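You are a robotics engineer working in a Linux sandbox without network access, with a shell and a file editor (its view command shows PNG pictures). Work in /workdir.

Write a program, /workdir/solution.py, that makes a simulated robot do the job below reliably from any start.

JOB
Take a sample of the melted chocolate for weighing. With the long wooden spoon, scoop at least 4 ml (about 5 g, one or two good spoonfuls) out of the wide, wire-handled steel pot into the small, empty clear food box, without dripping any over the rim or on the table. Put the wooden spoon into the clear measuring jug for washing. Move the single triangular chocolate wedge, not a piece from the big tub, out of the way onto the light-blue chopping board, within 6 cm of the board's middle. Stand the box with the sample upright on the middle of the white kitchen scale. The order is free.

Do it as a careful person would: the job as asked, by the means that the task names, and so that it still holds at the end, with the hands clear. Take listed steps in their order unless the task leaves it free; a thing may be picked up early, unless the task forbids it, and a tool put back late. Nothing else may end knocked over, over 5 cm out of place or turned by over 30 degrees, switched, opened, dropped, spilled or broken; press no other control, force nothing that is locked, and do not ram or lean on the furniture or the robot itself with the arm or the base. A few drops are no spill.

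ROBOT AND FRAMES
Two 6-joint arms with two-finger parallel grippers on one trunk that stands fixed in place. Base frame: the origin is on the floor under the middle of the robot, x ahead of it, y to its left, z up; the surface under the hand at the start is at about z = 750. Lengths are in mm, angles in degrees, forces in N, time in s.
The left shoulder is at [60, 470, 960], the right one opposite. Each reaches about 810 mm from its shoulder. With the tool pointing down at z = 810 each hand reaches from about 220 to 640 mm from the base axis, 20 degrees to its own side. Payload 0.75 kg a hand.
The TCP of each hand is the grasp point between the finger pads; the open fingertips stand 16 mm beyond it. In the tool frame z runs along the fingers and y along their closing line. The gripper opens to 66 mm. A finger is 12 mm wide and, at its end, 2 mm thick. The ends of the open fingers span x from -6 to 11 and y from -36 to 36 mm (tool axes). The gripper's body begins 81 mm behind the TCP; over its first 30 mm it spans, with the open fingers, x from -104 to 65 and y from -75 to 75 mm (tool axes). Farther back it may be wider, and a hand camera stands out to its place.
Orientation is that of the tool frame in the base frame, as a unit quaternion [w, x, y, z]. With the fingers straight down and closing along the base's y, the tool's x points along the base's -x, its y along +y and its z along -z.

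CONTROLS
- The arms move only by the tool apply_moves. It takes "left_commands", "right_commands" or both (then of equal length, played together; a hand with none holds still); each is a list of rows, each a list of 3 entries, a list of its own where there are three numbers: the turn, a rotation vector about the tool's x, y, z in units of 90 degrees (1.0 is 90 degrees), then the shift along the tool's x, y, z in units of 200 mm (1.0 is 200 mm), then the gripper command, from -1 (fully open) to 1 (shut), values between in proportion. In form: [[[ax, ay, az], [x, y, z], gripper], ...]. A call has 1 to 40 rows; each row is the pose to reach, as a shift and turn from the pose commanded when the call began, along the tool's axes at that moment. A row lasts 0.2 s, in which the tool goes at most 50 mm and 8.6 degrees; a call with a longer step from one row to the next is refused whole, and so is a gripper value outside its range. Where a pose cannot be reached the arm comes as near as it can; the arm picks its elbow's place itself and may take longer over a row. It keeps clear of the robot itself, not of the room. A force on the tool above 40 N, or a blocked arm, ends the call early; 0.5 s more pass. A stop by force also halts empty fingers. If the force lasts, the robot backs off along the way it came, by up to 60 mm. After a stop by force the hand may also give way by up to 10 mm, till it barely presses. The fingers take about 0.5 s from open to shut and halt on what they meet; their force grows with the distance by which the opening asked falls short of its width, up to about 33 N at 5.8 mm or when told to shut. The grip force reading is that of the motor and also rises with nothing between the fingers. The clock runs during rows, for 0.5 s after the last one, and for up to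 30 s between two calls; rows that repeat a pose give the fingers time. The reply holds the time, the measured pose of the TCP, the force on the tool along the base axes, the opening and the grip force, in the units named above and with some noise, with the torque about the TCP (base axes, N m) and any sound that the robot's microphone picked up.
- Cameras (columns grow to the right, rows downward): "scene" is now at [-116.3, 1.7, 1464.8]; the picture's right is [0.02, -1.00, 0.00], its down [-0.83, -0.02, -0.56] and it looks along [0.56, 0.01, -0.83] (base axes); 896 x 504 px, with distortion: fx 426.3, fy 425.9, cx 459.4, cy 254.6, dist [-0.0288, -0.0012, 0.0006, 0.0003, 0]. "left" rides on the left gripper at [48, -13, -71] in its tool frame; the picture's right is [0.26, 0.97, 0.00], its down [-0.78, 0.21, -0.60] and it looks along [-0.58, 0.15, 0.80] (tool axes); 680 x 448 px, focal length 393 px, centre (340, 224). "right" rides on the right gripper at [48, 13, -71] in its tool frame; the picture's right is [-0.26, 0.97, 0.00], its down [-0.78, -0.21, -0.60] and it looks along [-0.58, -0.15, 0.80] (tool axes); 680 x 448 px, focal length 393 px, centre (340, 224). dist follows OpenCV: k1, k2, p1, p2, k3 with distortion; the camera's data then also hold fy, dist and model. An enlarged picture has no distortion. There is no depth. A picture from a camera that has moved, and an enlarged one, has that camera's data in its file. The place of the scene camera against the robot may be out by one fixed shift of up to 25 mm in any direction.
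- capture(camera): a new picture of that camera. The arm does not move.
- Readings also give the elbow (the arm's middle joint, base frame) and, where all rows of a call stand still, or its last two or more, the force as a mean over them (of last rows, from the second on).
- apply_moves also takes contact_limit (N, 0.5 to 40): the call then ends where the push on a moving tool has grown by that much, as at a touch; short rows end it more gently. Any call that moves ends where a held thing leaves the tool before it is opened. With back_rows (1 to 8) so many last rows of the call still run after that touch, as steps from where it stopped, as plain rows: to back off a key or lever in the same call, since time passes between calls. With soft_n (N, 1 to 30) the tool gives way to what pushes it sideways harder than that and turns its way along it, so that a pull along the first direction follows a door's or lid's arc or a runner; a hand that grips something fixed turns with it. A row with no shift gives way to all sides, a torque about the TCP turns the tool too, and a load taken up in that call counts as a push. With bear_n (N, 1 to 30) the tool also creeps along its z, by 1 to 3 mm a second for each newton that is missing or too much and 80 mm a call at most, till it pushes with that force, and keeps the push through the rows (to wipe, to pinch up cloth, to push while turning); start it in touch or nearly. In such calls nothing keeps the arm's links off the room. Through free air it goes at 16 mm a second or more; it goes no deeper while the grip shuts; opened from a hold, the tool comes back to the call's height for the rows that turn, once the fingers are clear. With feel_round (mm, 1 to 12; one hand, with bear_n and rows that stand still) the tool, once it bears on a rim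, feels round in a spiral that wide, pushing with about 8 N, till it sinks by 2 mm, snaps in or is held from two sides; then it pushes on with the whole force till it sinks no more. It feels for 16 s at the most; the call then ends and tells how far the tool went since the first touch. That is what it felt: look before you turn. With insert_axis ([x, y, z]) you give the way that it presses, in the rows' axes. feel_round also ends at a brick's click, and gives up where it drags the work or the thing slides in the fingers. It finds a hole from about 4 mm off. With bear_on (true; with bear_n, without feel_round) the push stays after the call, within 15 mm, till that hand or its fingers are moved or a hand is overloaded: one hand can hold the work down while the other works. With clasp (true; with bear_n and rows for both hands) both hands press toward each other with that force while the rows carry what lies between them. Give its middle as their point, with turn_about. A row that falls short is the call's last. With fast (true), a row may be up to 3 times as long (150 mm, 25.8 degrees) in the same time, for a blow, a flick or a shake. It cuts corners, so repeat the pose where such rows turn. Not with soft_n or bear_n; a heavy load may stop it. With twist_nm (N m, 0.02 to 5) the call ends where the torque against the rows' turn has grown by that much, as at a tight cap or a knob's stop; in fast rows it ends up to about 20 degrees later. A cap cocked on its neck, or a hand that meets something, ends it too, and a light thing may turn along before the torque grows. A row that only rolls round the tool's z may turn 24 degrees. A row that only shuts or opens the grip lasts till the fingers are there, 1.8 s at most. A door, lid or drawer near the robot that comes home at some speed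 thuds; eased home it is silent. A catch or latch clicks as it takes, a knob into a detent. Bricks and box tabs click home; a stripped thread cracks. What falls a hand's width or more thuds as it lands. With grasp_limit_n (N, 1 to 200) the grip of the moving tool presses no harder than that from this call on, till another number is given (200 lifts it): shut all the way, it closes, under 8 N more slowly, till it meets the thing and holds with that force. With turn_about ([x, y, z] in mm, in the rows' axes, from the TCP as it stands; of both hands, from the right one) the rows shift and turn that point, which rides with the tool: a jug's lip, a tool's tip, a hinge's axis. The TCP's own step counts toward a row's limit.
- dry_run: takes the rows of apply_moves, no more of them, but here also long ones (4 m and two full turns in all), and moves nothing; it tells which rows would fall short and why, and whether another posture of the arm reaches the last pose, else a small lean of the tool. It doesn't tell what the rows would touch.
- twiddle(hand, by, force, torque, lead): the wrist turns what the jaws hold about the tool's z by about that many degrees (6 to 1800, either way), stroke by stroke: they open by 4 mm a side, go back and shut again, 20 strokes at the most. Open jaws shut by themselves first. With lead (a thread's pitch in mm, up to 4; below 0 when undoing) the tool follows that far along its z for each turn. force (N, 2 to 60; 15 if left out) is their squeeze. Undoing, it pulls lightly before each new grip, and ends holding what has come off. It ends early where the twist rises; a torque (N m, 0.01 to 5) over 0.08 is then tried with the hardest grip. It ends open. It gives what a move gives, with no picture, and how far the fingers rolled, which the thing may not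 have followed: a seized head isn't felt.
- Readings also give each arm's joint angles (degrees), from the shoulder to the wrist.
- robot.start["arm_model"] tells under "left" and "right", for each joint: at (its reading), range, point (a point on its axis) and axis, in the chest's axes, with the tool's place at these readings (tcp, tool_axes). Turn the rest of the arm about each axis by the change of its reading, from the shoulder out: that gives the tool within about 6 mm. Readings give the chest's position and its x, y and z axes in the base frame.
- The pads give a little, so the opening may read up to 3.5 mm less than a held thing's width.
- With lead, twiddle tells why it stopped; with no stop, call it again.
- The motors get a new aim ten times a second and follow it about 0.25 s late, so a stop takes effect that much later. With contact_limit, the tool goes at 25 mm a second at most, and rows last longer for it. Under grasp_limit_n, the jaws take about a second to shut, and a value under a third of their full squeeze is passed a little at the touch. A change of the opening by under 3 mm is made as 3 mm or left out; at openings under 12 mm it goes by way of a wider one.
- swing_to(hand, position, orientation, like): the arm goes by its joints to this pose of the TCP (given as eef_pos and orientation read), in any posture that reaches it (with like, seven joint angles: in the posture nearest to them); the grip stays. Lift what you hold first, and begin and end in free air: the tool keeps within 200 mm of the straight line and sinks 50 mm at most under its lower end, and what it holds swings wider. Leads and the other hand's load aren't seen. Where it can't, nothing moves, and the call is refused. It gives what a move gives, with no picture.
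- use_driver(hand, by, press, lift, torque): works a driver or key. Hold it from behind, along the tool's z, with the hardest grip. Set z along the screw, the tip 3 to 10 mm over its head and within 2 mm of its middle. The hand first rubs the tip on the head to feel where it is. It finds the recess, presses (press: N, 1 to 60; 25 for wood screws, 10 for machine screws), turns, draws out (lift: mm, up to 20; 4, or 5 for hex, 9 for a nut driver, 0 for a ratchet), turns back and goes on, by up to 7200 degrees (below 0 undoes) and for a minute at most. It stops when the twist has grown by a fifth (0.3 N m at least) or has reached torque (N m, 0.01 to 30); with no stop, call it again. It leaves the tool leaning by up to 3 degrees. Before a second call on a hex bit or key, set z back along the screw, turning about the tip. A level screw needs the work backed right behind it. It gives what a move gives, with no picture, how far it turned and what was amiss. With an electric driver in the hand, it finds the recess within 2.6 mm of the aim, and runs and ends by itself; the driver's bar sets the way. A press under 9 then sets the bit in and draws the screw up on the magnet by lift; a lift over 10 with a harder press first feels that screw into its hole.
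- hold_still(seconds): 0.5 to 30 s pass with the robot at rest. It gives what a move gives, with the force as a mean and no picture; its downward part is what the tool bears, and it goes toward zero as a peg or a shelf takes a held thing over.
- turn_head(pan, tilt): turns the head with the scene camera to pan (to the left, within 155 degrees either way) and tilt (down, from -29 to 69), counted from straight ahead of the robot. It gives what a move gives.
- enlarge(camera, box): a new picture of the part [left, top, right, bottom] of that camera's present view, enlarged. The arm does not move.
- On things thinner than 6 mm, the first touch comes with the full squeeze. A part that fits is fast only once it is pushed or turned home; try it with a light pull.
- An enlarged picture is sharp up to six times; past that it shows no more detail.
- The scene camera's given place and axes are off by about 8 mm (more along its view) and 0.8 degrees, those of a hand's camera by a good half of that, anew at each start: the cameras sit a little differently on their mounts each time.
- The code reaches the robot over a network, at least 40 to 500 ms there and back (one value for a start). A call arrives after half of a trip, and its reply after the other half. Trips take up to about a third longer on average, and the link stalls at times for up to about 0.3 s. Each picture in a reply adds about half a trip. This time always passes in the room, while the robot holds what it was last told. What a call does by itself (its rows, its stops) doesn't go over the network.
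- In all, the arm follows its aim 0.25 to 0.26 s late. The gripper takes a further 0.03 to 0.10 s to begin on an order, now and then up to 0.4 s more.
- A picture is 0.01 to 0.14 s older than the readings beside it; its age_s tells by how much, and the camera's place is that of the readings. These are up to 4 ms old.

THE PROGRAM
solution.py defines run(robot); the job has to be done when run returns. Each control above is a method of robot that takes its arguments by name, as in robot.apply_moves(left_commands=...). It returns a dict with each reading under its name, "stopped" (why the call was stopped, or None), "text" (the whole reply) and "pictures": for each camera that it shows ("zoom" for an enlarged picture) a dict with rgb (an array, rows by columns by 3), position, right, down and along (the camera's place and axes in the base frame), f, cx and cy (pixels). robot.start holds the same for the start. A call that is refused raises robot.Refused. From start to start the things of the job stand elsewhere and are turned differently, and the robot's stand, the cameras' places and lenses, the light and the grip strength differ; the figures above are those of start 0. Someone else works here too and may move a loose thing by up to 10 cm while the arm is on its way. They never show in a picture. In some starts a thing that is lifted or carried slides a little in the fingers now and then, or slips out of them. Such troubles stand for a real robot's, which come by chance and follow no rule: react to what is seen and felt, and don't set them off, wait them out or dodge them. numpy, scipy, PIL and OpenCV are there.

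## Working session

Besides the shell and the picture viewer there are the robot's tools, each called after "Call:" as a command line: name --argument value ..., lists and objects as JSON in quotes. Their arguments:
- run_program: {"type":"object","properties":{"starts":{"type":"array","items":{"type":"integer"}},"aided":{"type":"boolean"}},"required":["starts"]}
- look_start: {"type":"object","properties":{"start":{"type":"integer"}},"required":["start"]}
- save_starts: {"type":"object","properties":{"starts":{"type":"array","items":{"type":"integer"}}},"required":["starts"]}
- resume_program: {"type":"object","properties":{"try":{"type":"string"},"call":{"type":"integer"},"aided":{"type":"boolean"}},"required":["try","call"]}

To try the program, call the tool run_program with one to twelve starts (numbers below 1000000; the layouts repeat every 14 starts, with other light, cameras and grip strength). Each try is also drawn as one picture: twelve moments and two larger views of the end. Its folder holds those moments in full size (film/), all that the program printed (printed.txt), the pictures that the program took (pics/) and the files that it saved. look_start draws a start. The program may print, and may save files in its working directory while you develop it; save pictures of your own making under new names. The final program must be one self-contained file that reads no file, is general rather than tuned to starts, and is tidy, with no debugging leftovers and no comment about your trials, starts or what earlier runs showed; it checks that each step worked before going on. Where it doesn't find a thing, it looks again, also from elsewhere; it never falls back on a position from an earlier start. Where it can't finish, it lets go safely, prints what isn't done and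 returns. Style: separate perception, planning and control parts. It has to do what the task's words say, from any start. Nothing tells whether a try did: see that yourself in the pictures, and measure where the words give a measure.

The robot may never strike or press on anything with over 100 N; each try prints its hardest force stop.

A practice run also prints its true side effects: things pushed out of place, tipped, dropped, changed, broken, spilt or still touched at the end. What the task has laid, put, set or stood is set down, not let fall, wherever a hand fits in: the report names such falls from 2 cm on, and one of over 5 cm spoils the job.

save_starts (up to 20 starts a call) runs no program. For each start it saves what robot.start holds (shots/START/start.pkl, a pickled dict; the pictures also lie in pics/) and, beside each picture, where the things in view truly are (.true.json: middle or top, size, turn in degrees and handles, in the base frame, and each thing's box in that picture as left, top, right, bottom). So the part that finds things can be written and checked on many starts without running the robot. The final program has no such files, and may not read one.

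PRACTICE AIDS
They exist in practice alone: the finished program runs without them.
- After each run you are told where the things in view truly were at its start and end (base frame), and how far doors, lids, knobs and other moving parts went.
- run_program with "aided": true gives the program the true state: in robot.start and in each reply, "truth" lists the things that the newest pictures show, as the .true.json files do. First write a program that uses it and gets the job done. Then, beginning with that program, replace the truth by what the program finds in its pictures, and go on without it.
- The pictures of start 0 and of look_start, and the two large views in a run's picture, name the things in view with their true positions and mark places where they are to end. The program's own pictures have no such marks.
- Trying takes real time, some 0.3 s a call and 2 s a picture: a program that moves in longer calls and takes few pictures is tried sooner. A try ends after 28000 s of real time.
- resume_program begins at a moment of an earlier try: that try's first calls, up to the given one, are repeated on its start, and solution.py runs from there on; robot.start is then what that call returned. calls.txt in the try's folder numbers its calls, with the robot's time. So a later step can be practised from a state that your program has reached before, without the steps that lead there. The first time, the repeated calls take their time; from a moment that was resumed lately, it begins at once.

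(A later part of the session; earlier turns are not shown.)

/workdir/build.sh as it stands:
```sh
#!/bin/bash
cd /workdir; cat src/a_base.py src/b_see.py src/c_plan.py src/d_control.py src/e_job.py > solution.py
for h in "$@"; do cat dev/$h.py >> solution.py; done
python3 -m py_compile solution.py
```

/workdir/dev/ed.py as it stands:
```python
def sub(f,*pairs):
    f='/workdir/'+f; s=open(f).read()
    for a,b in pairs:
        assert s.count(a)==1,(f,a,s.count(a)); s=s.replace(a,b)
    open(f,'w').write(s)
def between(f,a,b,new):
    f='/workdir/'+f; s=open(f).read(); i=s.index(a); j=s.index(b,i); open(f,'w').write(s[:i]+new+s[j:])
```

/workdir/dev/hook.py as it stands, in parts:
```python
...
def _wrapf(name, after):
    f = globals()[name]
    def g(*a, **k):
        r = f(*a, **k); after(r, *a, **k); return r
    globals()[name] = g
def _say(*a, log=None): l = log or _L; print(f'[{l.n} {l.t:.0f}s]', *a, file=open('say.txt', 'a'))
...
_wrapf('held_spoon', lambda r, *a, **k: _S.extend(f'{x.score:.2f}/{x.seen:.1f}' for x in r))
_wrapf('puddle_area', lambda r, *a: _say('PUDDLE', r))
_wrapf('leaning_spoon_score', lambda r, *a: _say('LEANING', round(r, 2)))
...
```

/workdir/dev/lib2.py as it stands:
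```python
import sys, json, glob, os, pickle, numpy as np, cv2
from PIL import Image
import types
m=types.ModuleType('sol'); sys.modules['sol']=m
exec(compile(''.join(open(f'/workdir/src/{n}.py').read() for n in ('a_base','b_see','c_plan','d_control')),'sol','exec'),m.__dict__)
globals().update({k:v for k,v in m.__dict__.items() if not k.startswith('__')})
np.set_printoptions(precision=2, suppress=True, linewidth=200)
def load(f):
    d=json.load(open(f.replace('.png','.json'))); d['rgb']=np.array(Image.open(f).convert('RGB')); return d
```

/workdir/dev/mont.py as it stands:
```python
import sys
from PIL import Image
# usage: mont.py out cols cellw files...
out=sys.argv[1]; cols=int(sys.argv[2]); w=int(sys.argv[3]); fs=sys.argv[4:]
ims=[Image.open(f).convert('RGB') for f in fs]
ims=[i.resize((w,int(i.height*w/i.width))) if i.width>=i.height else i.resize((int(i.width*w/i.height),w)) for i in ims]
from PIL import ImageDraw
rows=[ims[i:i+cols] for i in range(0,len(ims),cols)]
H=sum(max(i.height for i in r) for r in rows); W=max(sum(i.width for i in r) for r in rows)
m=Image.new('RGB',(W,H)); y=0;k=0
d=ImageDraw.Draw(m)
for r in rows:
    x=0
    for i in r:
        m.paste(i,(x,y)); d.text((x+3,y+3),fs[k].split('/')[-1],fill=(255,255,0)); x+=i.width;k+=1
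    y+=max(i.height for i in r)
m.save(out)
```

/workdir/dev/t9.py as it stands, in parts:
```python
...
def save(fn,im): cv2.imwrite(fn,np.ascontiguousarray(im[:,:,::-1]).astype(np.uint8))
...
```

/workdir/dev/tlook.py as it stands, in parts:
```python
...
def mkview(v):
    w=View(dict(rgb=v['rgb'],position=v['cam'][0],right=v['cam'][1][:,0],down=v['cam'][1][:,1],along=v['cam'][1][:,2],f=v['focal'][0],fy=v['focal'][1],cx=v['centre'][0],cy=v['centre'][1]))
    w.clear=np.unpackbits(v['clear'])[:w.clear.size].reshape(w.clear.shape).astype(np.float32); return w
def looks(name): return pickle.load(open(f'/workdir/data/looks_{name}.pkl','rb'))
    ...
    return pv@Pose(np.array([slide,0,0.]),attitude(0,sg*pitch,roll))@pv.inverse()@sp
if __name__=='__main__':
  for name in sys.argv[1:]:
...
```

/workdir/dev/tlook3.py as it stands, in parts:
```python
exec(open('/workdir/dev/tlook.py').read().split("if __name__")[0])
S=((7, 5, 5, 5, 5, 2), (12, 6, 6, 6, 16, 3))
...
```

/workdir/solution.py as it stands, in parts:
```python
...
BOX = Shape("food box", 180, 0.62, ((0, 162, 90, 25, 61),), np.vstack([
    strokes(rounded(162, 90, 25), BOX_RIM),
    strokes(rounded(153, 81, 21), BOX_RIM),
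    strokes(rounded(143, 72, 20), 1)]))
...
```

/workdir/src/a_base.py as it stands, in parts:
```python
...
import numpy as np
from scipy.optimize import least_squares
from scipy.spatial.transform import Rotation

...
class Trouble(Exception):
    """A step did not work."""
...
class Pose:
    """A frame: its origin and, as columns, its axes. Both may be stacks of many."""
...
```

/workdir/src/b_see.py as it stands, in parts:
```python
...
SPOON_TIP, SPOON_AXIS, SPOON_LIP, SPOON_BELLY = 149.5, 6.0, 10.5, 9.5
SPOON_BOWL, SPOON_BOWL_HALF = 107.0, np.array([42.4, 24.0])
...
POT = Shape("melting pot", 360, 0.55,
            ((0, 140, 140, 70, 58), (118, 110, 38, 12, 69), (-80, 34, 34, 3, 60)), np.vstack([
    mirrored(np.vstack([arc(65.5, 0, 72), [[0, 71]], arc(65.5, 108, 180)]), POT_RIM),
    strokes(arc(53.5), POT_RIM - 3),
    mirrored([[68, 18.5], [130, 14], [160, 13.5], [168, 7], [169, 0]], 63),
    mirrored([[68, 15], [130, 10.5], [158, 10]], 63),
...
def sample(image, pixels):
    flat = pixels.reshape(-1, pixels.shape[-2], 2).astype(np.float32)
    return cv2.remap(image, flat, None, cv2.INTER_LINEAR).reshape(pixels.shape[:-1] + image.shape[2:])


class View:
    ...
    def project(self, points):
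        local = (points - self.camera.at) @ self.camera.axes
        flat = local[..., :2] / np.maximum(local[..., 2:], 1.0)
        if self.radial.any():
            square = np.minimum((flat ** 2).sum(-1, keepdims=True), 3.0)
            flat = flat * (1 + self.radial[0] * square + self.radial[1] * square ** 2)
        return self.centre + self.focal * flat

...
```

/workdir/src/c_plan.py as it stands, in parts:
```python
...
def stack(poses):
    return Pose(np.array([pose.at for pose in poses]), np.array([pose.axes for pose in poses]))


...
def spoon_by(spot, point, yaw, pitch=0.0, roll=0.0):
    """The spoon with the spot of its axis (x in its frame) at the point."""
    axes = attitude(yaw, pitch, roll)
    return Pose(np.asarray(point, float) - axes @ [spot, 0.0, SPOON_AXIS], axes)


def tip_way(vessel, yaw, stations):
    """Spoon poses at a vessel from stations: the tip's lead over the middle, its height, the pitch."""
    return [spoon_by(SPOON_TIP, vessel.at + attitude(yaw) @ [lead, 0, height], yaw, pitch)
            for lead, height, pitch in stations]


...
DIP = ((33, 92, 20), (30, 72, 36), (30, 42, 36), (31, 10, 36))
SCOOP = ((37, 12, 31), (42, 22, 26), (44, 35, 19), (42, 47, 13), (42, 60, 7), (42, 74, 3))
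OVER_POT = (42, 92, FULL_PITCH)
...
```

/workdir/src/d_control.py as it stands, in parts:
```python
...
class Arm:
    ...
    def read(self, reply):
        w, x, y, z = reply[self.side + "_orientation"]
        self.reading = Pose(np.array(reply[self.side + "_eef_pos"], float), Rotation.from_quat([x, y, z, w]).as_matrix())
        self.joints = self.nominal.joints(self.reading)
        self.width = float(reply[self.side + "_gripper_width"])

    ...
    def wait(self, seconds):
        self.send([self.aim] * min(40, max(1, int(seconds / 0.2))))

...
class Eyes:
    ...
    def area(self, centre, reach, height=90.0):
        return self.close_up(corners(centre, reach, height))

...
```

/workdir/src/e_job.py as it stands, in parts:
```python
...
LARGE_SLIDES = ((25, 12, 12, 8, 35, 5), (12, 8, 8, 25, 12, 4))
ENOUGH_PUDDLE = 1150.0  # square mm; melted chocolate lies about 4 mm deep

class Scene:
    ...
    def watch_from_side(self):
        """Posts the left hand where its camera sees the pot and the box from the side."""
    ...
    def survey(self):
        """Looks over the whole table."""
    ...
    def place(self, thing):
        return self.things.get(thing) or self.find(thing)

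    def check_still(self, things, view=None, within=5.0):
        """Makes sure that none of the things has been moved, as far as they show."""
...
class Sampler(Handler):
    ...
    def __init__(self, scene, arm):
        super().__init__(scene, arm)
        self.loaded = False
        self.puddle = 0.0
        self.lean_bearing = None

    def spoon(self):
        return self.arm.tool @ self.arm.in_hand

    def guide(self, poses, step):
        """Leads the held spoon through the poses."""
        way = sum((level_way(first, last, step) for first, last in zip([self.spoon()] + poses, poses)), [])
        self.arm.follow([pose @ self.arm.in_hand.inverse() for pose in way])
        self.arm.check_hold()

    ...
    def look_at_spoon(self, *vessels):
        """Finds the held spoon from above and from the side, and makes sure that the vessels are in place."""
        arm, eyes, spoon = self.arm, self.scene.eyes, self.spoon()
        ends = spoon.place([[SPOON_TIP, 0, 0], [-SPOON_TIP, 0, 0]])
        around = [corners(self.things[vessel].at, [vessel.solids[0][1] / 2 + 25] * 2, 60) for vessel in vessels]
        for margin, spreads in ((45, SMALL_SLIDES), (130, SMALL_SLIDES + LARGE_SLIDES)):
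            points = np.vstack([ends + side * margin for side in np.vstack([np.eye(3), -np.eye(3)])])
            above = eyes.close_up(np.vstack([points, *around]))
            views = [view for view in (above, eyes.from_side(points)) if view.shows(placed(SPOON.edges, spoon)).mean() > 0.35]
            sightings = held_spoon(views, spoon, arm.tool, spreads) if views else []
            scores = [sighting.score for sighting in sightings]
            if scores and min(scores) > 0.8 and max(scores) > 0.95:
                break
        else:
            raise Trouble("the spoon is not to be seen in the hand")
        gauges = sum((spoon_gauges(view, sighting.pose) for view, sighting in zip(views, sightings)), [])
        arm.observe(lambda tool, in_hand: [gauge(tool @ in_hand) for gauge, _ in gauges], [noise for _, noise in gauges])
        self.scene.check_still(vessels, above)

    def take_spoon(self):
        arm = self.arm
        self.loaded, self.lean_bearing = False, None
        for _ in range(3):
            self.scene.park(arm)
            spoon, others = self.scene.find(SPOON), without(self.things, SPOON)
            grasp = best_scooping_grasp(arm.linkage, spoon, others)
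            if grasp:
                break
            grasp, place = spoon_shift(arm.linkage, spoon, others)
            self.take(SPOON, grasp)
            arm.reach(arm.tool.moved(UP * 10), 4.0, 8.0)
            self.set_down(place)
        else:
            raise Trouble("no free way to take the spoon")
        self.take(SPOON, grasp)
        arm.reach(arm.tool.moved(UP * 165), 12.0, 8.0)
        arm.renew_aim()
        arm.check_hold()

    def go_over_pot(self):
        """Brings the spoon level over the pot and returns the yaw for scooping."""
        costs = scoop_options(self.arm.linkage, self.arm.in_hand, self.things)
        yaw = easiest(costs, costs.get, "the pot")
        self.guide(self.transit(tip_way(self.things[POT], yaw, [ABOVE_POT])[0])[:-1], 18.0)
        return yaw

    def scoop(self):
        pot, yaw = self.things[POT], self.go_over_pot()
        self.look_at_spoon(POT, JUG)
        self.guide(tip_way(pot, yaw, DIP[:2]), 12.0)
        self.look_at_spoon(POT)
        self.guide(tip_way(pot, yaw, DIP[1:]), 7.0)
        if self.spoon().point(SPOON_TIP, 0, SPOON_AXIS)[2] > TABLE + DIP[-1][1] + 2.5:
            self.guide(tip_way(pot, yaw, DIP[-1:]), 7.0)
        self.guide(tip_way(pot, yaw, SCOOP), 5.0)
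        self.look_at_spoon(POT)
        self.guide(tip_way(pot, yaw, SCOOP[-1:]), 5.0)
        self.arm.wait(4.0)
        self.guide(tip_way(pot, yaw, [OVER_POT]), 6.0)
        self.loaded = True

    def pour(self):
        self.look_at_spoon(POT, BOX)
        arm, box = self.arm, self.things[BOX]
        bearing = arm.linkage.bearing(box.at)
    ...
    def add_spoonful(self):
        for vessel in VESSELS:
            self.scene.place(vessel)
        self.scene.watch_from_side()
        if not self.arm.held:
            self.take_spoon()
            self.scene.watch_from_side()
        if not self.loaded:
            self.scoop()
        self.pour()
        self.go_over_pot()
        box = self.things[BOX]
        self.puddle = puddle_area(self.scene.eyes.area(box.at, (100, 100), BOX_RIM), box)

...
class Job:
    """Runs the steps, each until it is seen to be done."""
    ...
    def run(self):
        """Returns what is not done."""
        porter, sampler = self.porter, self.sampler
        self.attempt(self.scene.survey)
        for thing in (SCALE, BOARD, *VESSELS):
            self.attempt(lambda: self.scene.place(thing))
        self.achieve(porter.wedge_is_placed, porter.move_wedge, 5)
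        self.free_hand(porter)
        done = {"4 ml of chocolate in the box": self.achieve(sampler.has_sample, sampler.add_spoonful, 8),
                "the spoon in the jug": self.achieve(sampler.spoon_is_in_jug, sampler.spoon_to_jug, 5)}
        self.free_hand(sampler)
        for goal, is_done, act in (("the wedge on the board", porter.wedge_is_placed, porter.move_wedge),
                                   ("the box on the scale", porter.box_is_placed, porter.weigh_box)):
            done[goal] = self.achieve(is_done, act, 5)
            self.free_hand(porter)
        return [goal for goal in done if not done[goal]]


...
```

Call:
run_program --starts '[16]' --aided true

```text
start 16: the program ran to its end; ended at 386 s after 172 calls; force stops 0; side effects: wooden spoon is still touched; picture: runs/025_start16/film.png
truly, at the start (base frame, mm): wooden spoon middle [370.0, -180.0, 758.0], turned 0.0 degrees; melting pot middle [479.0, -50.0, 784.0], turned 90.0 degrees; food box middle [306.0, 94.0, 780.0], turned 2.0 degrees; measuring jug middle [425.0, -280.0, 822.0], turned 0.0 degrees; chocolate wedge middle [381.0, 293.0, 779.0], turned -90.0 degrees; chopping board top [607.0, 213.0, 758.0], turned -93.0 degrees; kitchen scale pan top [378.0, 300.0, 768.0], turned -90.0 degrees; kitchen scale tare button middle [274.0, 245.0, 769.0], slid to -0.0 (shut 0.0, open 2.0); kitchen scale middle [360.0, 300.0, 759.0], turned -90.0 degrees
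truly, at the end (base frame, mm): wooden spoon middle [336.0, -103.0, 893.0], turned 27.0 degrees; melting pot middle [479.0, -50.0, 784.0], turned 90.0 degrees; food box middle [306.0, 94.0, 780.0], turned 2.0 degrees; measuring jug middle [425.0, -280.0, 822.0], turned 0.0 degrees; chocolate wedge middle [381.0, 293.0, 779.0], turned -90.0 degrees; chopping board top [607.0, 213.0, 758.0], turned -93.0 degrees; kitchen scale pan top [378.0, 300.0, 768.0], turned -90.0 degrees; kitchen scale tare button middle [274.0, 245.0, 769.0], slid to -0.0 (shut 0.0, open 2.0); kitchen scale middle [360.0, 300.0, 759.0], turned -90.0 degrees; label strip middle [602.0, -262.0, 751.0], its own corners [[550.0, -231.0, 750.0], [554.0, -299.0, 750.0], [654.0, -293.0, 750.0], [650.0, -225.0, 750.0]], 100% lying open; chopping board middle [608.0, 225.0, 754.0], turned -93.0 degrees; foil wrapper middle [668.0, -27.0, 751.0], its own corners [[619.0, -19.0, 751.0], [647.0, -72.0, 751.0], [717.0, -35.0, 750.0], [689.0, 18.0, 751.0]], 100% lying open; foil wrapper middle [671.0, -33.0, 751.0], its own corners [[621.0, -37.0, 751.0], [661.0, -82.0, 751.0], [721.0, -29.0, 751.0], [681.0, 16.0, 751.0]], 100% lying open; foil wrapper middle [674.0, -35.0, 751.0], its own corners [[624.0, -33.0, 751.0], [658.0, -82.0, 751.0], [724.0, -37.0, 751.0], [690.0, 12.0, 751.0]], 100% lying open; gas knob middle [669.0, 193.0, 798.0], turned to 0.0 degrees (shut 0.0, open 170.0); label sheet middle [703.0, -66.0, 750.0], its own corners [[501.0, 78.0, 750.0], [507.0, -219.0, 751.0], [905.0, -210.0, 750.0], [899.0, 87.0, 750.0]], 100% lying open
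truly, parts that move: kitchen scale tare button slides from 0 (shut) to 2 (open) mm: -0 at the start, -0 to -0 on the way, -0 at the end; gas knob turns from 0 (shut) to 170 (open) degrees: 0 at the start, 0 to 0 on the way, 0 at the end; cartridge lever slides from 0 (shut) to 34 (open) mm: 34 at the start, 34 to 34 on the way, 34 at the end
```

```bash
cd /workdir && cut -c1-210 runs/025_start16/say.txt | grep -v align;  python3 dev/mont.py /tmp/m.png 4 380 runs/025_start16/t?a.png runs/025_start16/t?b.png
```

```text
[11 26s] side [0.84, 0.94]
[12 26s] find wooden spoon [ 370.  -185.2  750. ] 0 ([370.0, -180.0, 758.0], 0.0, 0)
[26 55s] touch right [ 320.2 -165.5  768.6] tool [ 325.5 -182.1  767.4]
[29 60s] touch right [ 322.6 -165.6  768.4] tool [ 327.9 -182.2  767.2]
[31 62s] took wooden spoon w 10.8 q [ 57.  27. 116. -31.  32.  74.] tool in thing [-46.9   0.8  17.4] z [0.28, -0.08, -0.96] ([370.0, -178.0, 759.0], -1.0, 1)
[36 70s] look pot 1.15/0.8 1.13/1.0 surprise [-3.  -5.8  5.3] tip [ 27.3  -5.1 155.7] pitch 8.0 tilt 9 err [ 2.8 -1.7 -0.5] true tilt 9 hold [ 3. -0. -2. -4. -1.  1.]
[39 75s] look pot 1.08/0.9 1.01/1.0 surprise [ 0.4 -1.4 -2.2] tip [29.2 -2.  62.8] pitch 36.7 tilt 37 err [ 4.2 -1.2 -2.3] true tilt 39 hold [ 2. -0. -2. -1. -0.  0.]
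[43 85s] look pot 1.16/0.8 1.02/0.8 surprise [-0.5  3.3 10.2] tip [41.5  2.2 77.5] pitch 0.8 tilt 2 err [ 3.2 -0.5  0.6] true tilt 10 hold [ 3. -0. -2.  0. -3.  0.]
[48 95s] look pot 1.14/0.8 1.10/0.8 surprise [-0.   0.6  0.3] tip [40.9 -2.2 88.1] pitch 1.0 tilt 2 err [ 3.4 -1.3 -0.3] true tilt 9 hold [ 3. -0. -2.  2. -3.  0.]
[51 102s] look box 1.24/0.8 1.19/0.6 surprise [-3.5 -1.5 -8.8] tip [28.5 13.9 87.7] pitch 2.9 tilt 3 err [ 3.  -1.2 -2.7] true tilt 9 hold [ 1. -0. -2.  1. -2. -0.]
[56 123s] look box 1.22/0.8 1.16/0.6 surprise [ -0.4  -1.2 -12.1] tip [27.3 10.3 78.9] pitch 4.2 tilt 4 err [ 3.7 -1.7 -4.1] true tilt 11 hold [ 1. -0. -1.  2. -0. -0.]
[58 129s] PUDDLE 2162.5
[61 131s] look pot 1.11/0.8 1.18/0.8 surprise [-2.5 -0.3 -9.3] tip [ 34.3   0.9 113.1] pitch 11.2 tilt 11 err [ 4.4 -2.1 -1.8] true tilt 14 hold [ 1. -0. -2.  3.  2. -0.]
[64 136s] look pot 1.13/0.9 1.11/1.0 surprise [-3.1 -1.   1.1] tip [26.5  4.1 73.1] pitch 36.6 tilt 37 err [ 2.7 -2.6 -1.2] true tilt 38 hold [ 2. -0. -2.  3.  2. -0.]
[66 141s] TRIAL 0 (32, 4, 35) est tip [33.7 -2.2  4.4] 34.7 est centre z 841.2 true [370.0, -102.0, 842.0] 36 pot ([479.0, -50.0, 784.0], 90.0, 0)
[70 146s] look pot 1.21/0.8 1.08/0.8 surprise [2.2 1.2 4.9] tip [44.2  0.4 78.3] pitch 2.0 tilt 2 err [ 3.6 -1.6 -0.5] true tilt 5 hold [ 2. -0. -1.  4.  2. -0.]
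[75 156s] look pot 1.19/0.8 1.18/0.8 surprise [ 0.6  0.3 -0.1] tip [42.9 -1.9 91.2] pitch 0.8 tilt 1 err [ 3.4 -1.1 -0.7] true tilt 5 hold [ 2. -0. -1.  4.  2. -0.]
[78 163s] look box 1.24/0.8 1.17/0.6 surprise [-1.4 -1.9 -6.6] tip [27.9 12.  88.5] pitch 2.6 tilt 3 err [ 3.1 -2.  -2.8] true tilt 7 hold [ 2. -0. -1.  4.  2. -0.]
[83 184s] look box 1.23/0.8 1.12/0.6 surprise [ 0.9 -0.3 -0.9] tip [29.1  9.  93.7] pitch 1.3 tilt 1 err [ 4.1 -1.3 -2.9] true tilt 6 hold [ 2. -0. -1.  4.  3. -0.]
[85 191s] PUDDLE 2083.0
[88 192s] look pot 1.09/0.8 1.18/0.8 surprise [ -4.4  -0.7 -18.4] tip [ 32.    2.2 103.5] pitch 13.7 tilt 14 err [ 4.4 -2.2 -1.2] true tilt 15 hold [ 3. -0. -1.  4.  8. -0.]
[91 196s] look pot 1.14/0.9 1.02/1.0 surprise [-7.2 -1.8 -7.7] tip [21.4  3.3 62. ] pitch 38.8 tilt 39 err [ 4.3 -2.1 -1.8] true tilt 40 hold [ 0. -0. -2.  4. 10. -1.]
[94 202s] TRIAL 1 (32, 7, 35) est tip [32.6 -0.5  5.2] 35.1 est centre z 842.8 true [368.0, -101.0, 845.0] 37 pot ([479.0, -50.0, 784.0], 90.0, 0)
[98 206s] look pot 1.30/0.8 1.08/0.8 surprise [-2.1  3.4 -6.7] tip [41.4  2.6 69.5] pitch 4.1 tilt 4 err [ 3.6 -2.2 -0.8] true tilt 6 hold [ 3. -0. -1.  4. 12. -1.]
[103 216s] look pot 1.16/0.8 1.17/0.8 surprise [ 0.  -0.1 -2.3] tip [42.3 -0.4 89.2] pitch 1.7 tilt 2 err [ 4.2 -1.4 -1.3] true tilt 5 hold [ 4. -0. -1.  4. 12. -1.]
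[106 222s] look box 1.27/0.7 1.09/0.8 surprise [ 7.4 -2.1  3.4] tip [27.4  6.7 98.5] pitch 0.3 tilt 1 err [ 2.4 -0.6 -1.6] true tilt 7 hold [ 6.  0. -2.  4. 12. -0.]
[111 243s] look box 1.23/0.7 1.09/0.8 surprise [ 0.3 -0.3 -0.7] tip [30.5 12.6 92.6] pitch 1.9 tilt 2 err [ 1.9 -0.2 -0.4] true tilt 6 hold [ 5.  0. -2.  5. 13. -0.]
[113 251s] PUDDLE 2082.0
[116 253s] look pot 1.12/0.7 1.16/0.8 surprise [-0.8 -0.6 -4.1] tip [ 32.3  -0.7 114.4] pitch 9.4 tilt 9 err [ 4.  -0.7 -1.2] true tilt 11 hold [ 5.  0. -2.  5. 14. -0.]
[119 258s] look pot 1.15/0.9 1.09/1.0 surprise [-2.8 -4.5  1. ] tip [25.6  0.2 73.2] pitch 36.1 tilt 36 err [ 2.  -1.1  0. ] true tilt 37 hold [ 7.  0. -1.  4. 14. -0.]
[122 265s] TRIAL 2 (31, 10, 36) est tip [29.1 -1.9  6. ] 36.4 est centre z 846.4 true [361.0, -91.0, 846.0] 37 pot ([479.0, -50.0, 784.0], 90.0, 0)
[126 270s] look pot 1.27/0.7 1.02/0.7 surprise [-1.9  5.4 -2.2] tip [43.   6.6 73.6] pitch 3.6 tilt 4 err [ 3.  -1.7 -1. ] true tilt 6 hold [ 8.  0. -0.  4. 15. -0.]
[131 280s] look pot 1.17/0.7 1.16/0.8 surprise [ 0.6 -0.3 -0.9] tip [42.5 -2.4 92.5] pitch 1.1 tilt 1 err [ 3.4 -0.9 -0.7] true tilt 5 hold [ 8.  0. -0.  4. 15. -0.]
[134 289s] look box 1.30/0.6 0.96/0.8 surprise [3.7 0.6 1. ] tip [31.9  6.1 97.1] pitch 0.7 tilt 1 err [ 2.5 -0.2 -2. ] true tilt 6 hold [ 7.  0.  0.  5. 15. -0.]
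[139 310s] look box 1.26/0.6 0.97/0.8 surprise [ 0.8 -0.2 -0.5] tip [29.6 11.4 91.8] pitch 1.5 tilt 2 err [ 3.6 -0.3 -2.2] true tilt 5 hold [ 7.  0.  0.  5. 15. -0.]
[141 319s] PUDDLE 2083.0
[144 321s] look pot 1.16/0.7 1.16/0.8 surprise [-0.  -1.8 -2.5] tip [ 34.5  -1.4 118.2] pitch 8.7 tilt 9 err [ 3.8 -1.2 -1.3] true tilt 10 hold [ 7.  0.  0.  5. 16. -0.]
[147 326s] look pot 1.14/0.9 1.11/1.0 surprise [-10.3  -4.5  -6.4] tip [16.2  4.2 63.8] pitch 39.7 tilt 40 err [ 1.1 -2.3  0.9] true tilt 41 hold [ 7.  0.  0.  4. 18. -0.]
[149 333s] TRIAL 3 (32, 5, 35) est tip [32.5  0.2  4.5] 35.1 est centre z 842.1 true [362.0, -89.0, 841.0] 36 pot ([479.0, -50.0, 784.0], 90.0, 0)
[153 337s] look pot 1.27/0.8 1.02/0.7 surprise [-4.2  7.7  0.5] tip [41.8  8.3 74.1] pitch 2.9 tilt 3 err [ 4.3 -1.4 -0.4] true tilt 5 hold [ 8.  0.  0.  4. 18. -1.]
[158 346s] look pot 1.17/0.7 1.16/0.8 surprise [ 0.3 -0.  -0.3] tip [42.3 -0.6 91.8] pitch 1.1 tilt 1 err [ 3.5 -0.5 -0.5] true tilt 5 hold [ 8.  0.  0.  4. 18. -1.]
[162 356s] look box 1.28/0.6 0.99/0.8 surprise [ 2.8 -0.3  1. ] tip [30.2  7.3 95.4] pitch 0.1 tilt 1 err [ 3.4  0.  -2.4] true tilt 6 hold [ 9.  0.  0.  4. 17. -0.]
[167 377s] look box 1.18/0.7 1.05/0.8 surprise [ -1.3  -2.  -11.8] tip [27.6 13.1 82.2] pitch 3.8 tilt 4 err [ 4.1 -1.1 -4. ] true tilt 9 hold [ 9. -0.  0.  4. 19. -0.]
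[169 385s] PUDDLE 2083.0
[172 385s] end 1180s real
```

View /tmp/m.png

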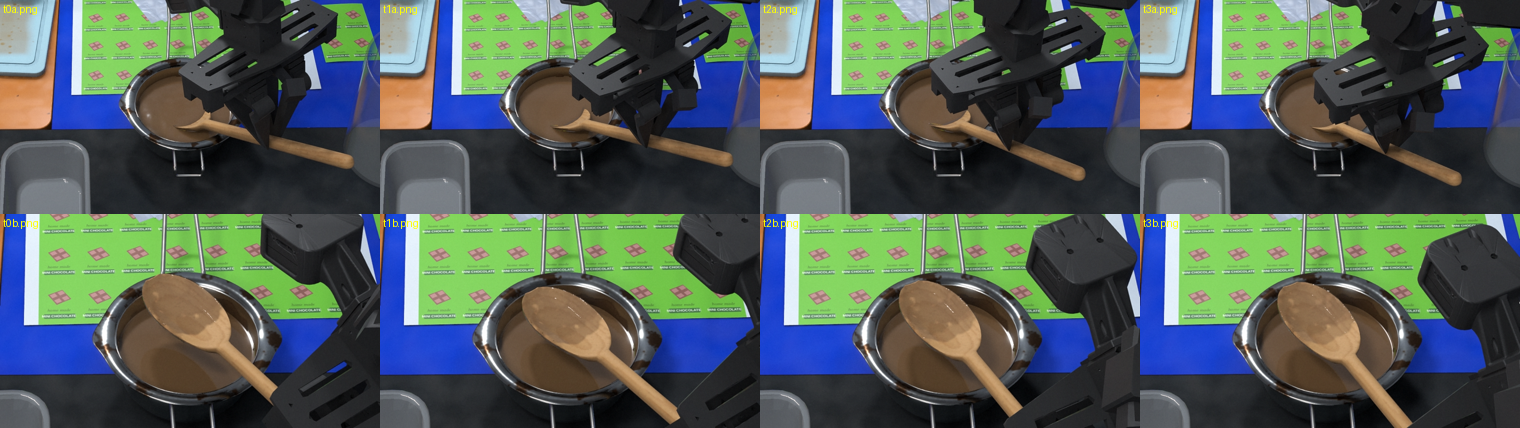

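```bash
cd /workdir && cat > dev/exp5.py <<'EOF'
def _run(robot):
    job = Job(robot); sc = job.scene; s = job.sampler; sc.survey(); sc.watch_from_side(); s.take_spoon(); pot = sc.things[POT]
    s.add_spoonful()
    def shot(name): cv2.imwrite(name + '.png', sc.eyes.area(pot.at + [30, 0, 0], (75, 75), 80).rgb.astype(np.uint8)[..., ::-1])
    D = DIP[1:3] + ((31, 8, 36),)
    for k in range(6):
        yaw = s.go_over_pot(); s.look_at_spoon(POT)
        s.guide(tip_way(pot, yaw, DIP[:2]), 12.0); s.look_at_spoon(POT)
        W = lambda st: tip_way(pot, yaw, st)
        if k == 0: s.guide(W(D + SCOOP), 7.0)
        if k == 1: s.guide(W(D), 7.0); s.guide(W((SCOOP[1], SCOOP[3], SCOOP[5])), 14.0)
        if k == 2: s.guide(W(D + SCOOP[:3] + SCOOP[1::-1] + D[-1:]), 7.0); s.guide(W(SCOOP), 5.0)
        if k == 3:
            s.guide(W(D), 7.0); s.guide(W(SCOOP[:3]), 2.0); shot('t3a'); s.guide(W(SCOOP[3:]), 2.0)
        if k == 4:
            s.guide(W(D), 7.0); s.guide(W(SCOOP[:2]), 5.0); shot('t4a0'); s.guide(W(SCOOP[2:3]), 5.0); shot('t4a1'); s.guide(W(SCOOP[3:4]), 5.0); shot('t4a2'); s.guide(W(SCOOP[4:]), 5.0)
        if k == 5:
            s.guide(W(D), 7.0); s.arm.wait(7.8); s.arm.wait(7.8); s.guide(W(SCOOP), 5.0)
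        shot(f't{k}b'); _say('TRIAL', k)
        s.guide(W([OVER_POT]), 6.0)
        w = [spoon_by(SPOON_BOWL, pot.at + [0, 0, 92], yaw, p, -r) for p, r in ((5, 0), (20, 65))]; s.guide(w, 12.0); s.arm.wait(2); s.guide(w[:1], 12.0)
EOF
./build.sh hook exp5
```

```text
(no output)
```

Call:
run_program --starts '[15]' --aided true

```text
start 15: the program ran to its end; ended at 308 s after 149 calls; force stops 0; side effects: wooden spoon is still touched; picture: runs/026_start15/film.png
truly, at the start (base frame, mm): wooden spoon middle [420.0, -180.0, 758.0], turned 0.0 degrees; melting pot middle [529.0, -50.0, 784.0], turned 90.0 degrees; food box middle [461.0, 125.0, 780.0], turned -174.0 degrees; measuring jug middle [475.0, -280.0, 822.0], turned 0.0 degrees; chocolate wedge middle [431.0, 293.0, 779.0], turned -90.0 degrees; chopping board top [657.0, 213.0, 758.0], turned -93.0 degrees; kitchen scale pan top [428.0, 300.0, 768.0], turned -90.0 degrees; kitchen scale tare button middle [324.0, 245.0, 769.0], slid to -0.0 (shut 0.0, open 2.0); kitchen scale middle [410.0, 300.0, 759.0], turned -90.0 degrees
truly, at the end (base frame, mm): wooden spoon middle [427.0, -138.0, 855.0], turned 56.0 degrees; melting pot middle [529.0, -50.0, 784.0], turned 90.0 degrees; food box middle [461.0, 125.0, 780.0], turned -174.0 degrees; measuring jug middle [475.0, -280.0, 822.0], turned 0.0 degrees; chocolate wedge middle [431.0, 293.0, 779.0], turned -90.0 degrees; chopping board top [657.0, 213.0, 758.0], turned -93.0 degrees; kitchen scale pan top [428.0, 300.0, 768.0], turned -90.0 degrees; kitchen scale tare button middle [324.0, 245.0, 769.0], slid to -0.0 (shut 0.0, open 2.0); kitchen scale middle [410.0, 300.0, 759.0], turned -90.0 degrees;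 label strip middle [652.0, -262.0, 751.0], its own corners [[600.0, -231.0, 750.0], [604.0, -299.0, 750.0], [704.0, -293.0, 750.0], [700.0, -225.0, 750.0]], 100% lying open; foil wrapper middle [718.0, -27.0, 751.0], its own corners [[669.0, -19.0, 751.0], [697.0, -72.0, 751.0], [767.0, -35.0, 750.0], [739.0, 18.0, 751.0]], 100% lying open; foil wrapper middle [721.0, -33.0, 751.0], its own corners [[671.0, -37.0, 751.0], [711.0, -82.0, 751.0], [771.0, -29.0, 751.0], [731.0, 16.0, 751.0]], 100% lying open; foil wrapper middle [724.0, -35.0, 751.0], its own corners [[674.0, -33.0, 751.0], [708.0, -82.0, 751.0], [774.0, -37.0, 751.0], [740.0, 12.0, 751.0]], 100% lying open; label sheet middle [753.0, -66.0, 750.0], its own corners [[551.0, 78.0, 750.0], [557.0, -219.0, 751.0], [955.0, -210.0, 750.0], [949.0, 87.0, 750.0]], 100% lying open; gold pouch middle [784.0, -202.0, 751.0], its own corners [[716.0, -164.0, 751.0], [722.0, -249.0, 750.0], [852.0, -240.0, 750.0], [846.0, -155.0, 750.0]], 100% lying open; gold pouch middle [788.0, -152.0, 751.0], its own corners [[717.0, -121.0, 750.0], [731.0, -206.0, 751.0], [859.0, -183.0, 751.0], [845.0, -98.0, 751.0]], 100% lying open
truly, parts that move: kitchen scale tare button slides from 0 (shut) to 2 (open) mm: -0 at the start, -0 to -0 on the way, -0 at the end; cartridge lever slides from 0 (shut) to 34 (open) mm: 34 at the start, 34 to 34 on the way, 34 at the end
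```

```bash
cd /workdir && grep -E "PUDDLE|TRIAL|TROUB" runs/026_start15/say.txt;  python3 dev/mont.py /tmp/m.png 4 380 runs/026_start15/t*.png
```

```text
[59 118s] PUDDLE 2197.5
[67 129s] TRIAL 0
[80 156s] TRIAL 1
[93 187s] TRIAL 2
[108 218s] TRIAL 3
[127 248s] TRIAL 4
[142 293s] TRIAL 5
```

View /tmp/m.png

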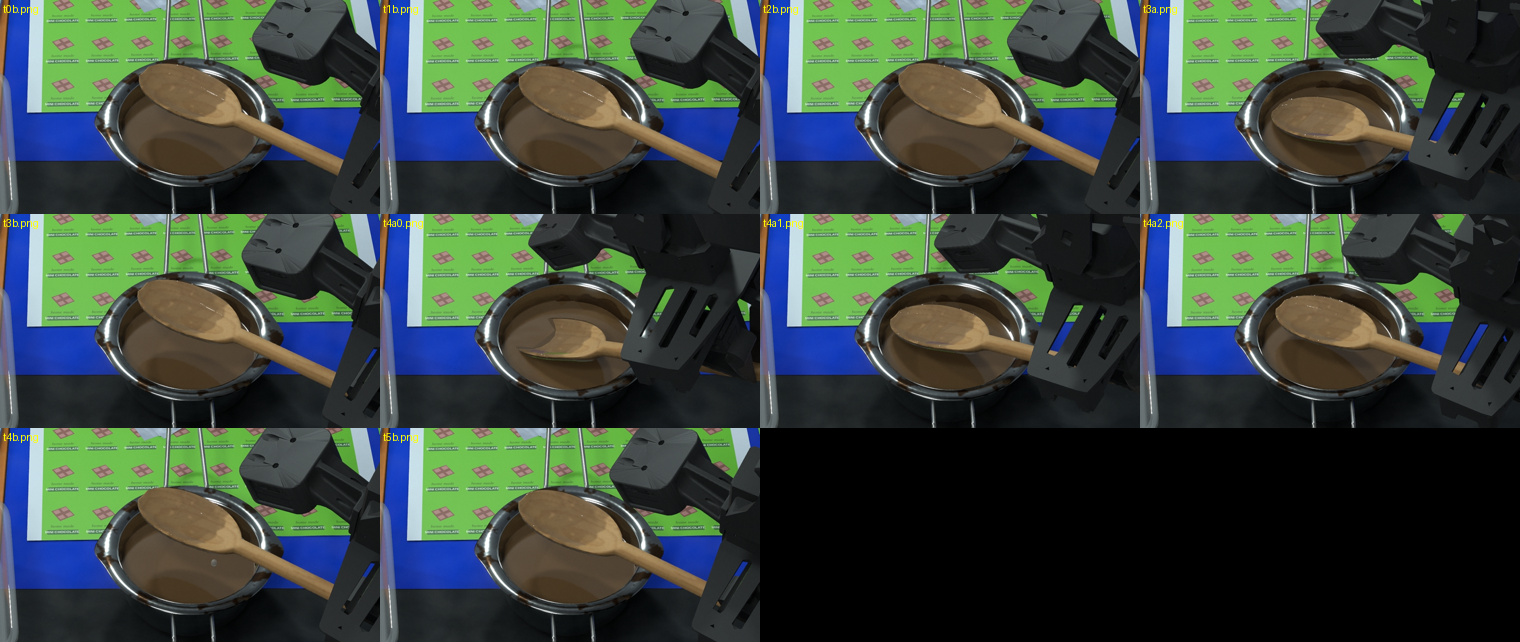

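```bash
cd /workdir && (python3 dev/mklooks.py runs/025_start16 12 > /tmp/o1.txt 2>&1 &) ; python3 dev/mklooks.py runs/026_start15 7; sleep 15; cat /tmp/o1.txt; ls data
```

```text
diverged enough
/workdir/runs/026_start15 7
diverged enough
/workdir/runs/025_start16 12
looks_019_start15.pkl
looks_021_start14.pkl
looks_021_start25.pkl
looks_023_start15.pkl
looks_024_start25.pkl
looks_025_start16.pkl
looks_026_start15.pkl
```

```bash
cd /workdir && cat > /tmp/t.py <<'EOF'
exec(open('/workdir/dev/tlook.py').read().split("if __name__")[0])
ims=[]
for name,ks in (('019_start15',(2,3,4)),('021_start25',(2,3,4,8)),('024_start25',(2,3,4,5,8,9)),('025_start16',(2,3,4,5,8,9)),('026_start15',(2,3,4,5))):
    L=looks(name)
    for k in ks:
        if k>=len(L): continue
        r=L[k]; v=mkview(r['views'][0]); sp=Pose(*r['after'])
        x,y=np.meshgrid(np.arange(20,160,.5),np.arange(-30,30,.5))
        px=v.project(sp.place(np.dstack([x,y,np.full(x.shape,8.0)])))
        im=sample(v.rgb,px); cl=sample(v.clear,px)
        im=im*(0.5+0.5*cl[...,None]); im=np.ascontiguousarray(im.astype(np.uint8))
        cv2.putText(im,f'{name[:3]} {k}',(3,12),0,0.45,(255,255,0),1); ims.append(im)
while len(ims)%5: ims.append(ims[0]*0)
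Image.fromarray(np.vstack([np.hstack(ims[i:i+5]) for i in range(0,len(ims),5)])).save('/tmp/m.png')
EOF
python3 /tmp/t.py
```

```text
(no output)
```

View /tmp/m.png

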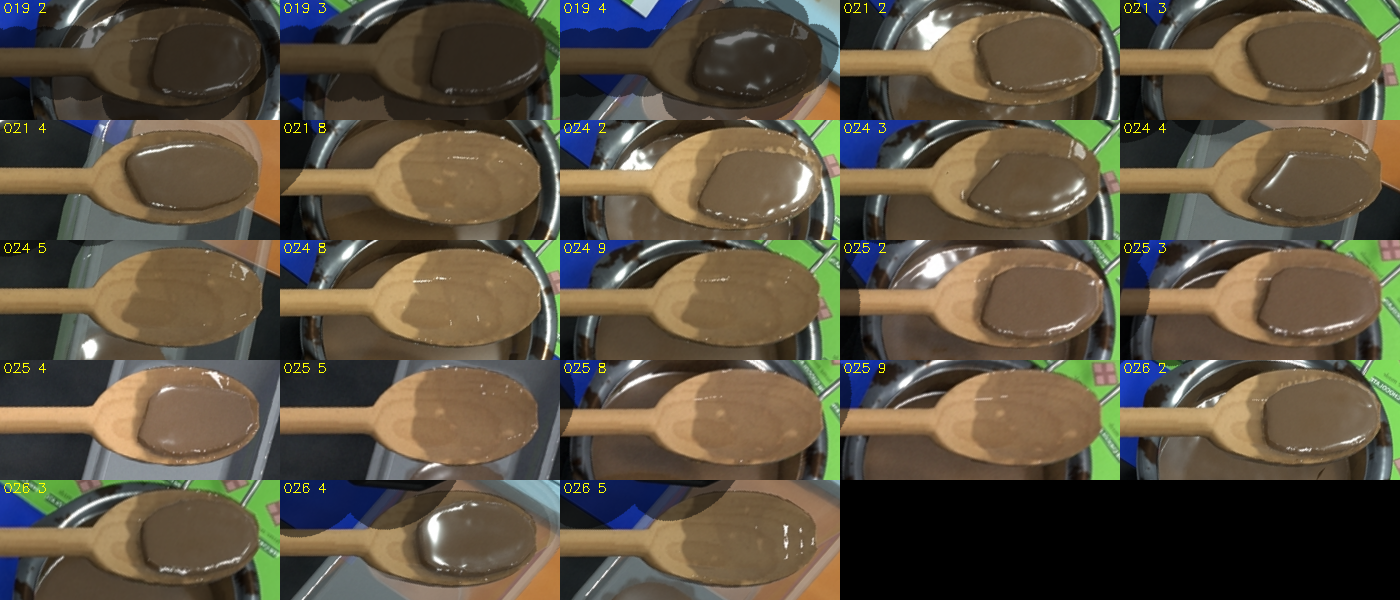

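```bash
cd /workdir && cat >> src/b_see.py <<'EOF'
def spoonful_area(view, spoon):
    """The area in square mm of the spoon's bowl that is much less ruddy than the bare wood of its neck."""
    def ruddiness(x, y):
        red, _, blue = sample(view.rgb, view.project(spoon.place(np.stack([x, y, np.full(x.shape, 8.0)], -1)))).T
        return red - blue

    x, y = np.mgrid[55:SPOON_TIP, -24:25].reshape(2, -1)
    bowl = np.hypot((x - SPOON_BOWL) / SPOON_BOWL_HALF[0], y / SPOON_BOWL_HALF[1]) < 0.9
    neck = (x < 75) & (np.abs(y) < 4)
    return int((ruddiness(x[bowl], y[bowl]) < 0.62 * np.median(ruddiness(x[neck], y[neck]))).sum())


EOF
tail -32 src/b_see.py | head -22; cat > /tmp/t.py <<'EOF'
exec(open('/workdir/dev/tlook.py').read().split("if __name__")[0])
for name,ks in (('019_start15',(0,2,3,4)),('021_start25',(0,2,3,4,5,8)),('024_start25',(0,2,3,4,5,8,9)),('025_start16',(0,2,3,4,5,8,9)),('026_start15',(0,2,3,4,5))):
    L=looks(name)
    print(name,[(k,spoonful_area(mkview(L[k]['views'][0]),Pose(*L[k]['after']))) for k in ks if k<len(L)])
EOF
python3 /tmp/t.py
```

```text
        pieces = np.concatenate([np.stack([side[:, :-1], side[:, 1:]], 2) for side in (line - across, line + across)], 1)
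        return view.support(pieces, 4.0 * max(narrowing, 0.15) / view.pixel_size(jug.at)).mean(-1)

    return best_fit(merit, (60, 1, 1, 1, 4))[1]


def puddle_area(view, box):
    """The area in square mm of the largest patch on the box's floor that is darker and browner than the rest."""
    x, y = np.meshgrid(np.arange(-70, 70.5), np.arange(-36, 36.5))
    pixels = view.project(box.place(np.dstack([x, y, np.full(x.shape, 3.0)])))
    red, green, blue = np.moveaxis(sample(cv2.GaussianBlur(view.rgb, (0, 0), 1.0), pixels) + 1, -1, 0)
    brown = np.log(red / blue)
    wet = (green < 0.9 * np.percentile(green, 60)) & (brown > np.percentile(brown, 30) + 0.17)
    wet = (wet & (sample(view.clear, pixels) > 0.5)).astype(np.uint8)
    for operation, size in ((cv2.MORPH_OPEN, 5), (cv2.MORPH_CLOSE, 11)):
        wet = cv2.morphologyEx(wet, operation, cv2.getStructuringElement(cv2.MORPH_ELLIPSE, (size, size)))
    outlines, _ = cv2.findContours(wet, cv2.RETR_EXTERNAL, cv2.CHAIN_APPROX_SIMPLE)
    return max((cv2.contourArea(outline) for outline in outlines), default=0.0)


def spoonful_area(view, spoon):
    """The area in square mm of the spoon's bowl that is much less ruddy than the bare wood of its neck."""
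019_start15 [(0, 0), (2, 1628), (3, 1674), (4, 1967)]
021_start25 [(0, 46), (2, 1801), (3, 1969), (4, 1975), (5, 50), (8, 12)]
024_start25 [(0, 0), (2, 1629), (3, 1727), (4, 1727), (5, 115), (8, 17), (9, 5)]
025_start16 [(0, 6), (2, 1736), (3, 1793), (4, 1775), (5, 78), (8, 3), (9, 0)]
026_start15 [(0, 3), (2, 1752), (3, 1898), (4, 2023), (5, 277)]
```

```bash
cd /workdir && cat > /tmp/e.py <<'EOF'
exec(open('/workdir/dev/ed.py').read())
sub('src/e_job.py',
 ("ENOUGH_PUDDLE = 1150.0  # square mm; melted chocolate lies about 4 mm deep","GOOD_SPOONFUL, ENOUGH_PUDDLE = 1300.0, 1150.0  # square mm; melted chocolate lies about 4 mm deep"),
 ("        self.loaded = False\n        self.puddle","        self.dipped = False\n        self.puddle"),
 ('''        """Finds the held spoon from above and from the side, and makes sure that the vessels are in place."""''','''        """Finds the held spoon from above and from the side, checks the vessels' places, and returns the view from above."""'''),
 ("        self.scene.check_still(vessels, above)\n","        self.scene.check_still(vessels, above)\n        return above\n"),
 ("self.loaded, self.lean_bearing = False, None","self.dipped, self.lean_bearing = False, None"),
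 ("""        self.guide(tip_way(pot, yaw, SCOOP), 5.0)
""","""        self.guide(tip_way(pot, yaw, SCOOP), 5.0)
        self.dipped = True
"""),
 ("""        self.loaded = True

    def pour(self):
        self.look_at_spoon(POT, BOX)
""","""
    def spoonful(self):
        return spoonful_area(self.look_at_spoon(POT, BOX), self.spoon()) if self.dipped else 0

    def fill_spoon(self):
        load = self.spoonful()
        for _ in range(2):
            if load < GOOD_SPOONFUL:
                self.scoop()
                load = self.spoonful()
        if load < GOOD_SPOONFUL / 3:
            raise Trouble("the spoon comes up empty")

    def pour(self):
"""),
 ("        self.loaded = False\n        self.guide(way, 8.0)","        self.dipped = False\n        self.guide(way, 8.0)"),
 ("""        if not self.loaded:
            self.scoop()
        self.pour()""","""        self.fill_spoon()
        self.pour()"""),
 ("sampler.add_spoonful, 8)","sampler.add_spoonful, 6)"))
sub('src/a_base.py',("from scipy.optimize import least_squares\n",""))
sub('dev/hook.py',("_wrapf('puddle_area',","_wrapf('spoonful_area', lambda r, *a: _say('SPOONFUL', r))\n_wrapf('puddle_area',"))
EOF
python3 /tmp/e.py; grep -n least_squares src/*.py; grep -n loaded src/*.py; ./build.sh hook; python3 -m pyflakes solution.py 2>&1 | head
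```

```text
python3.13: No module named pyflakes
```

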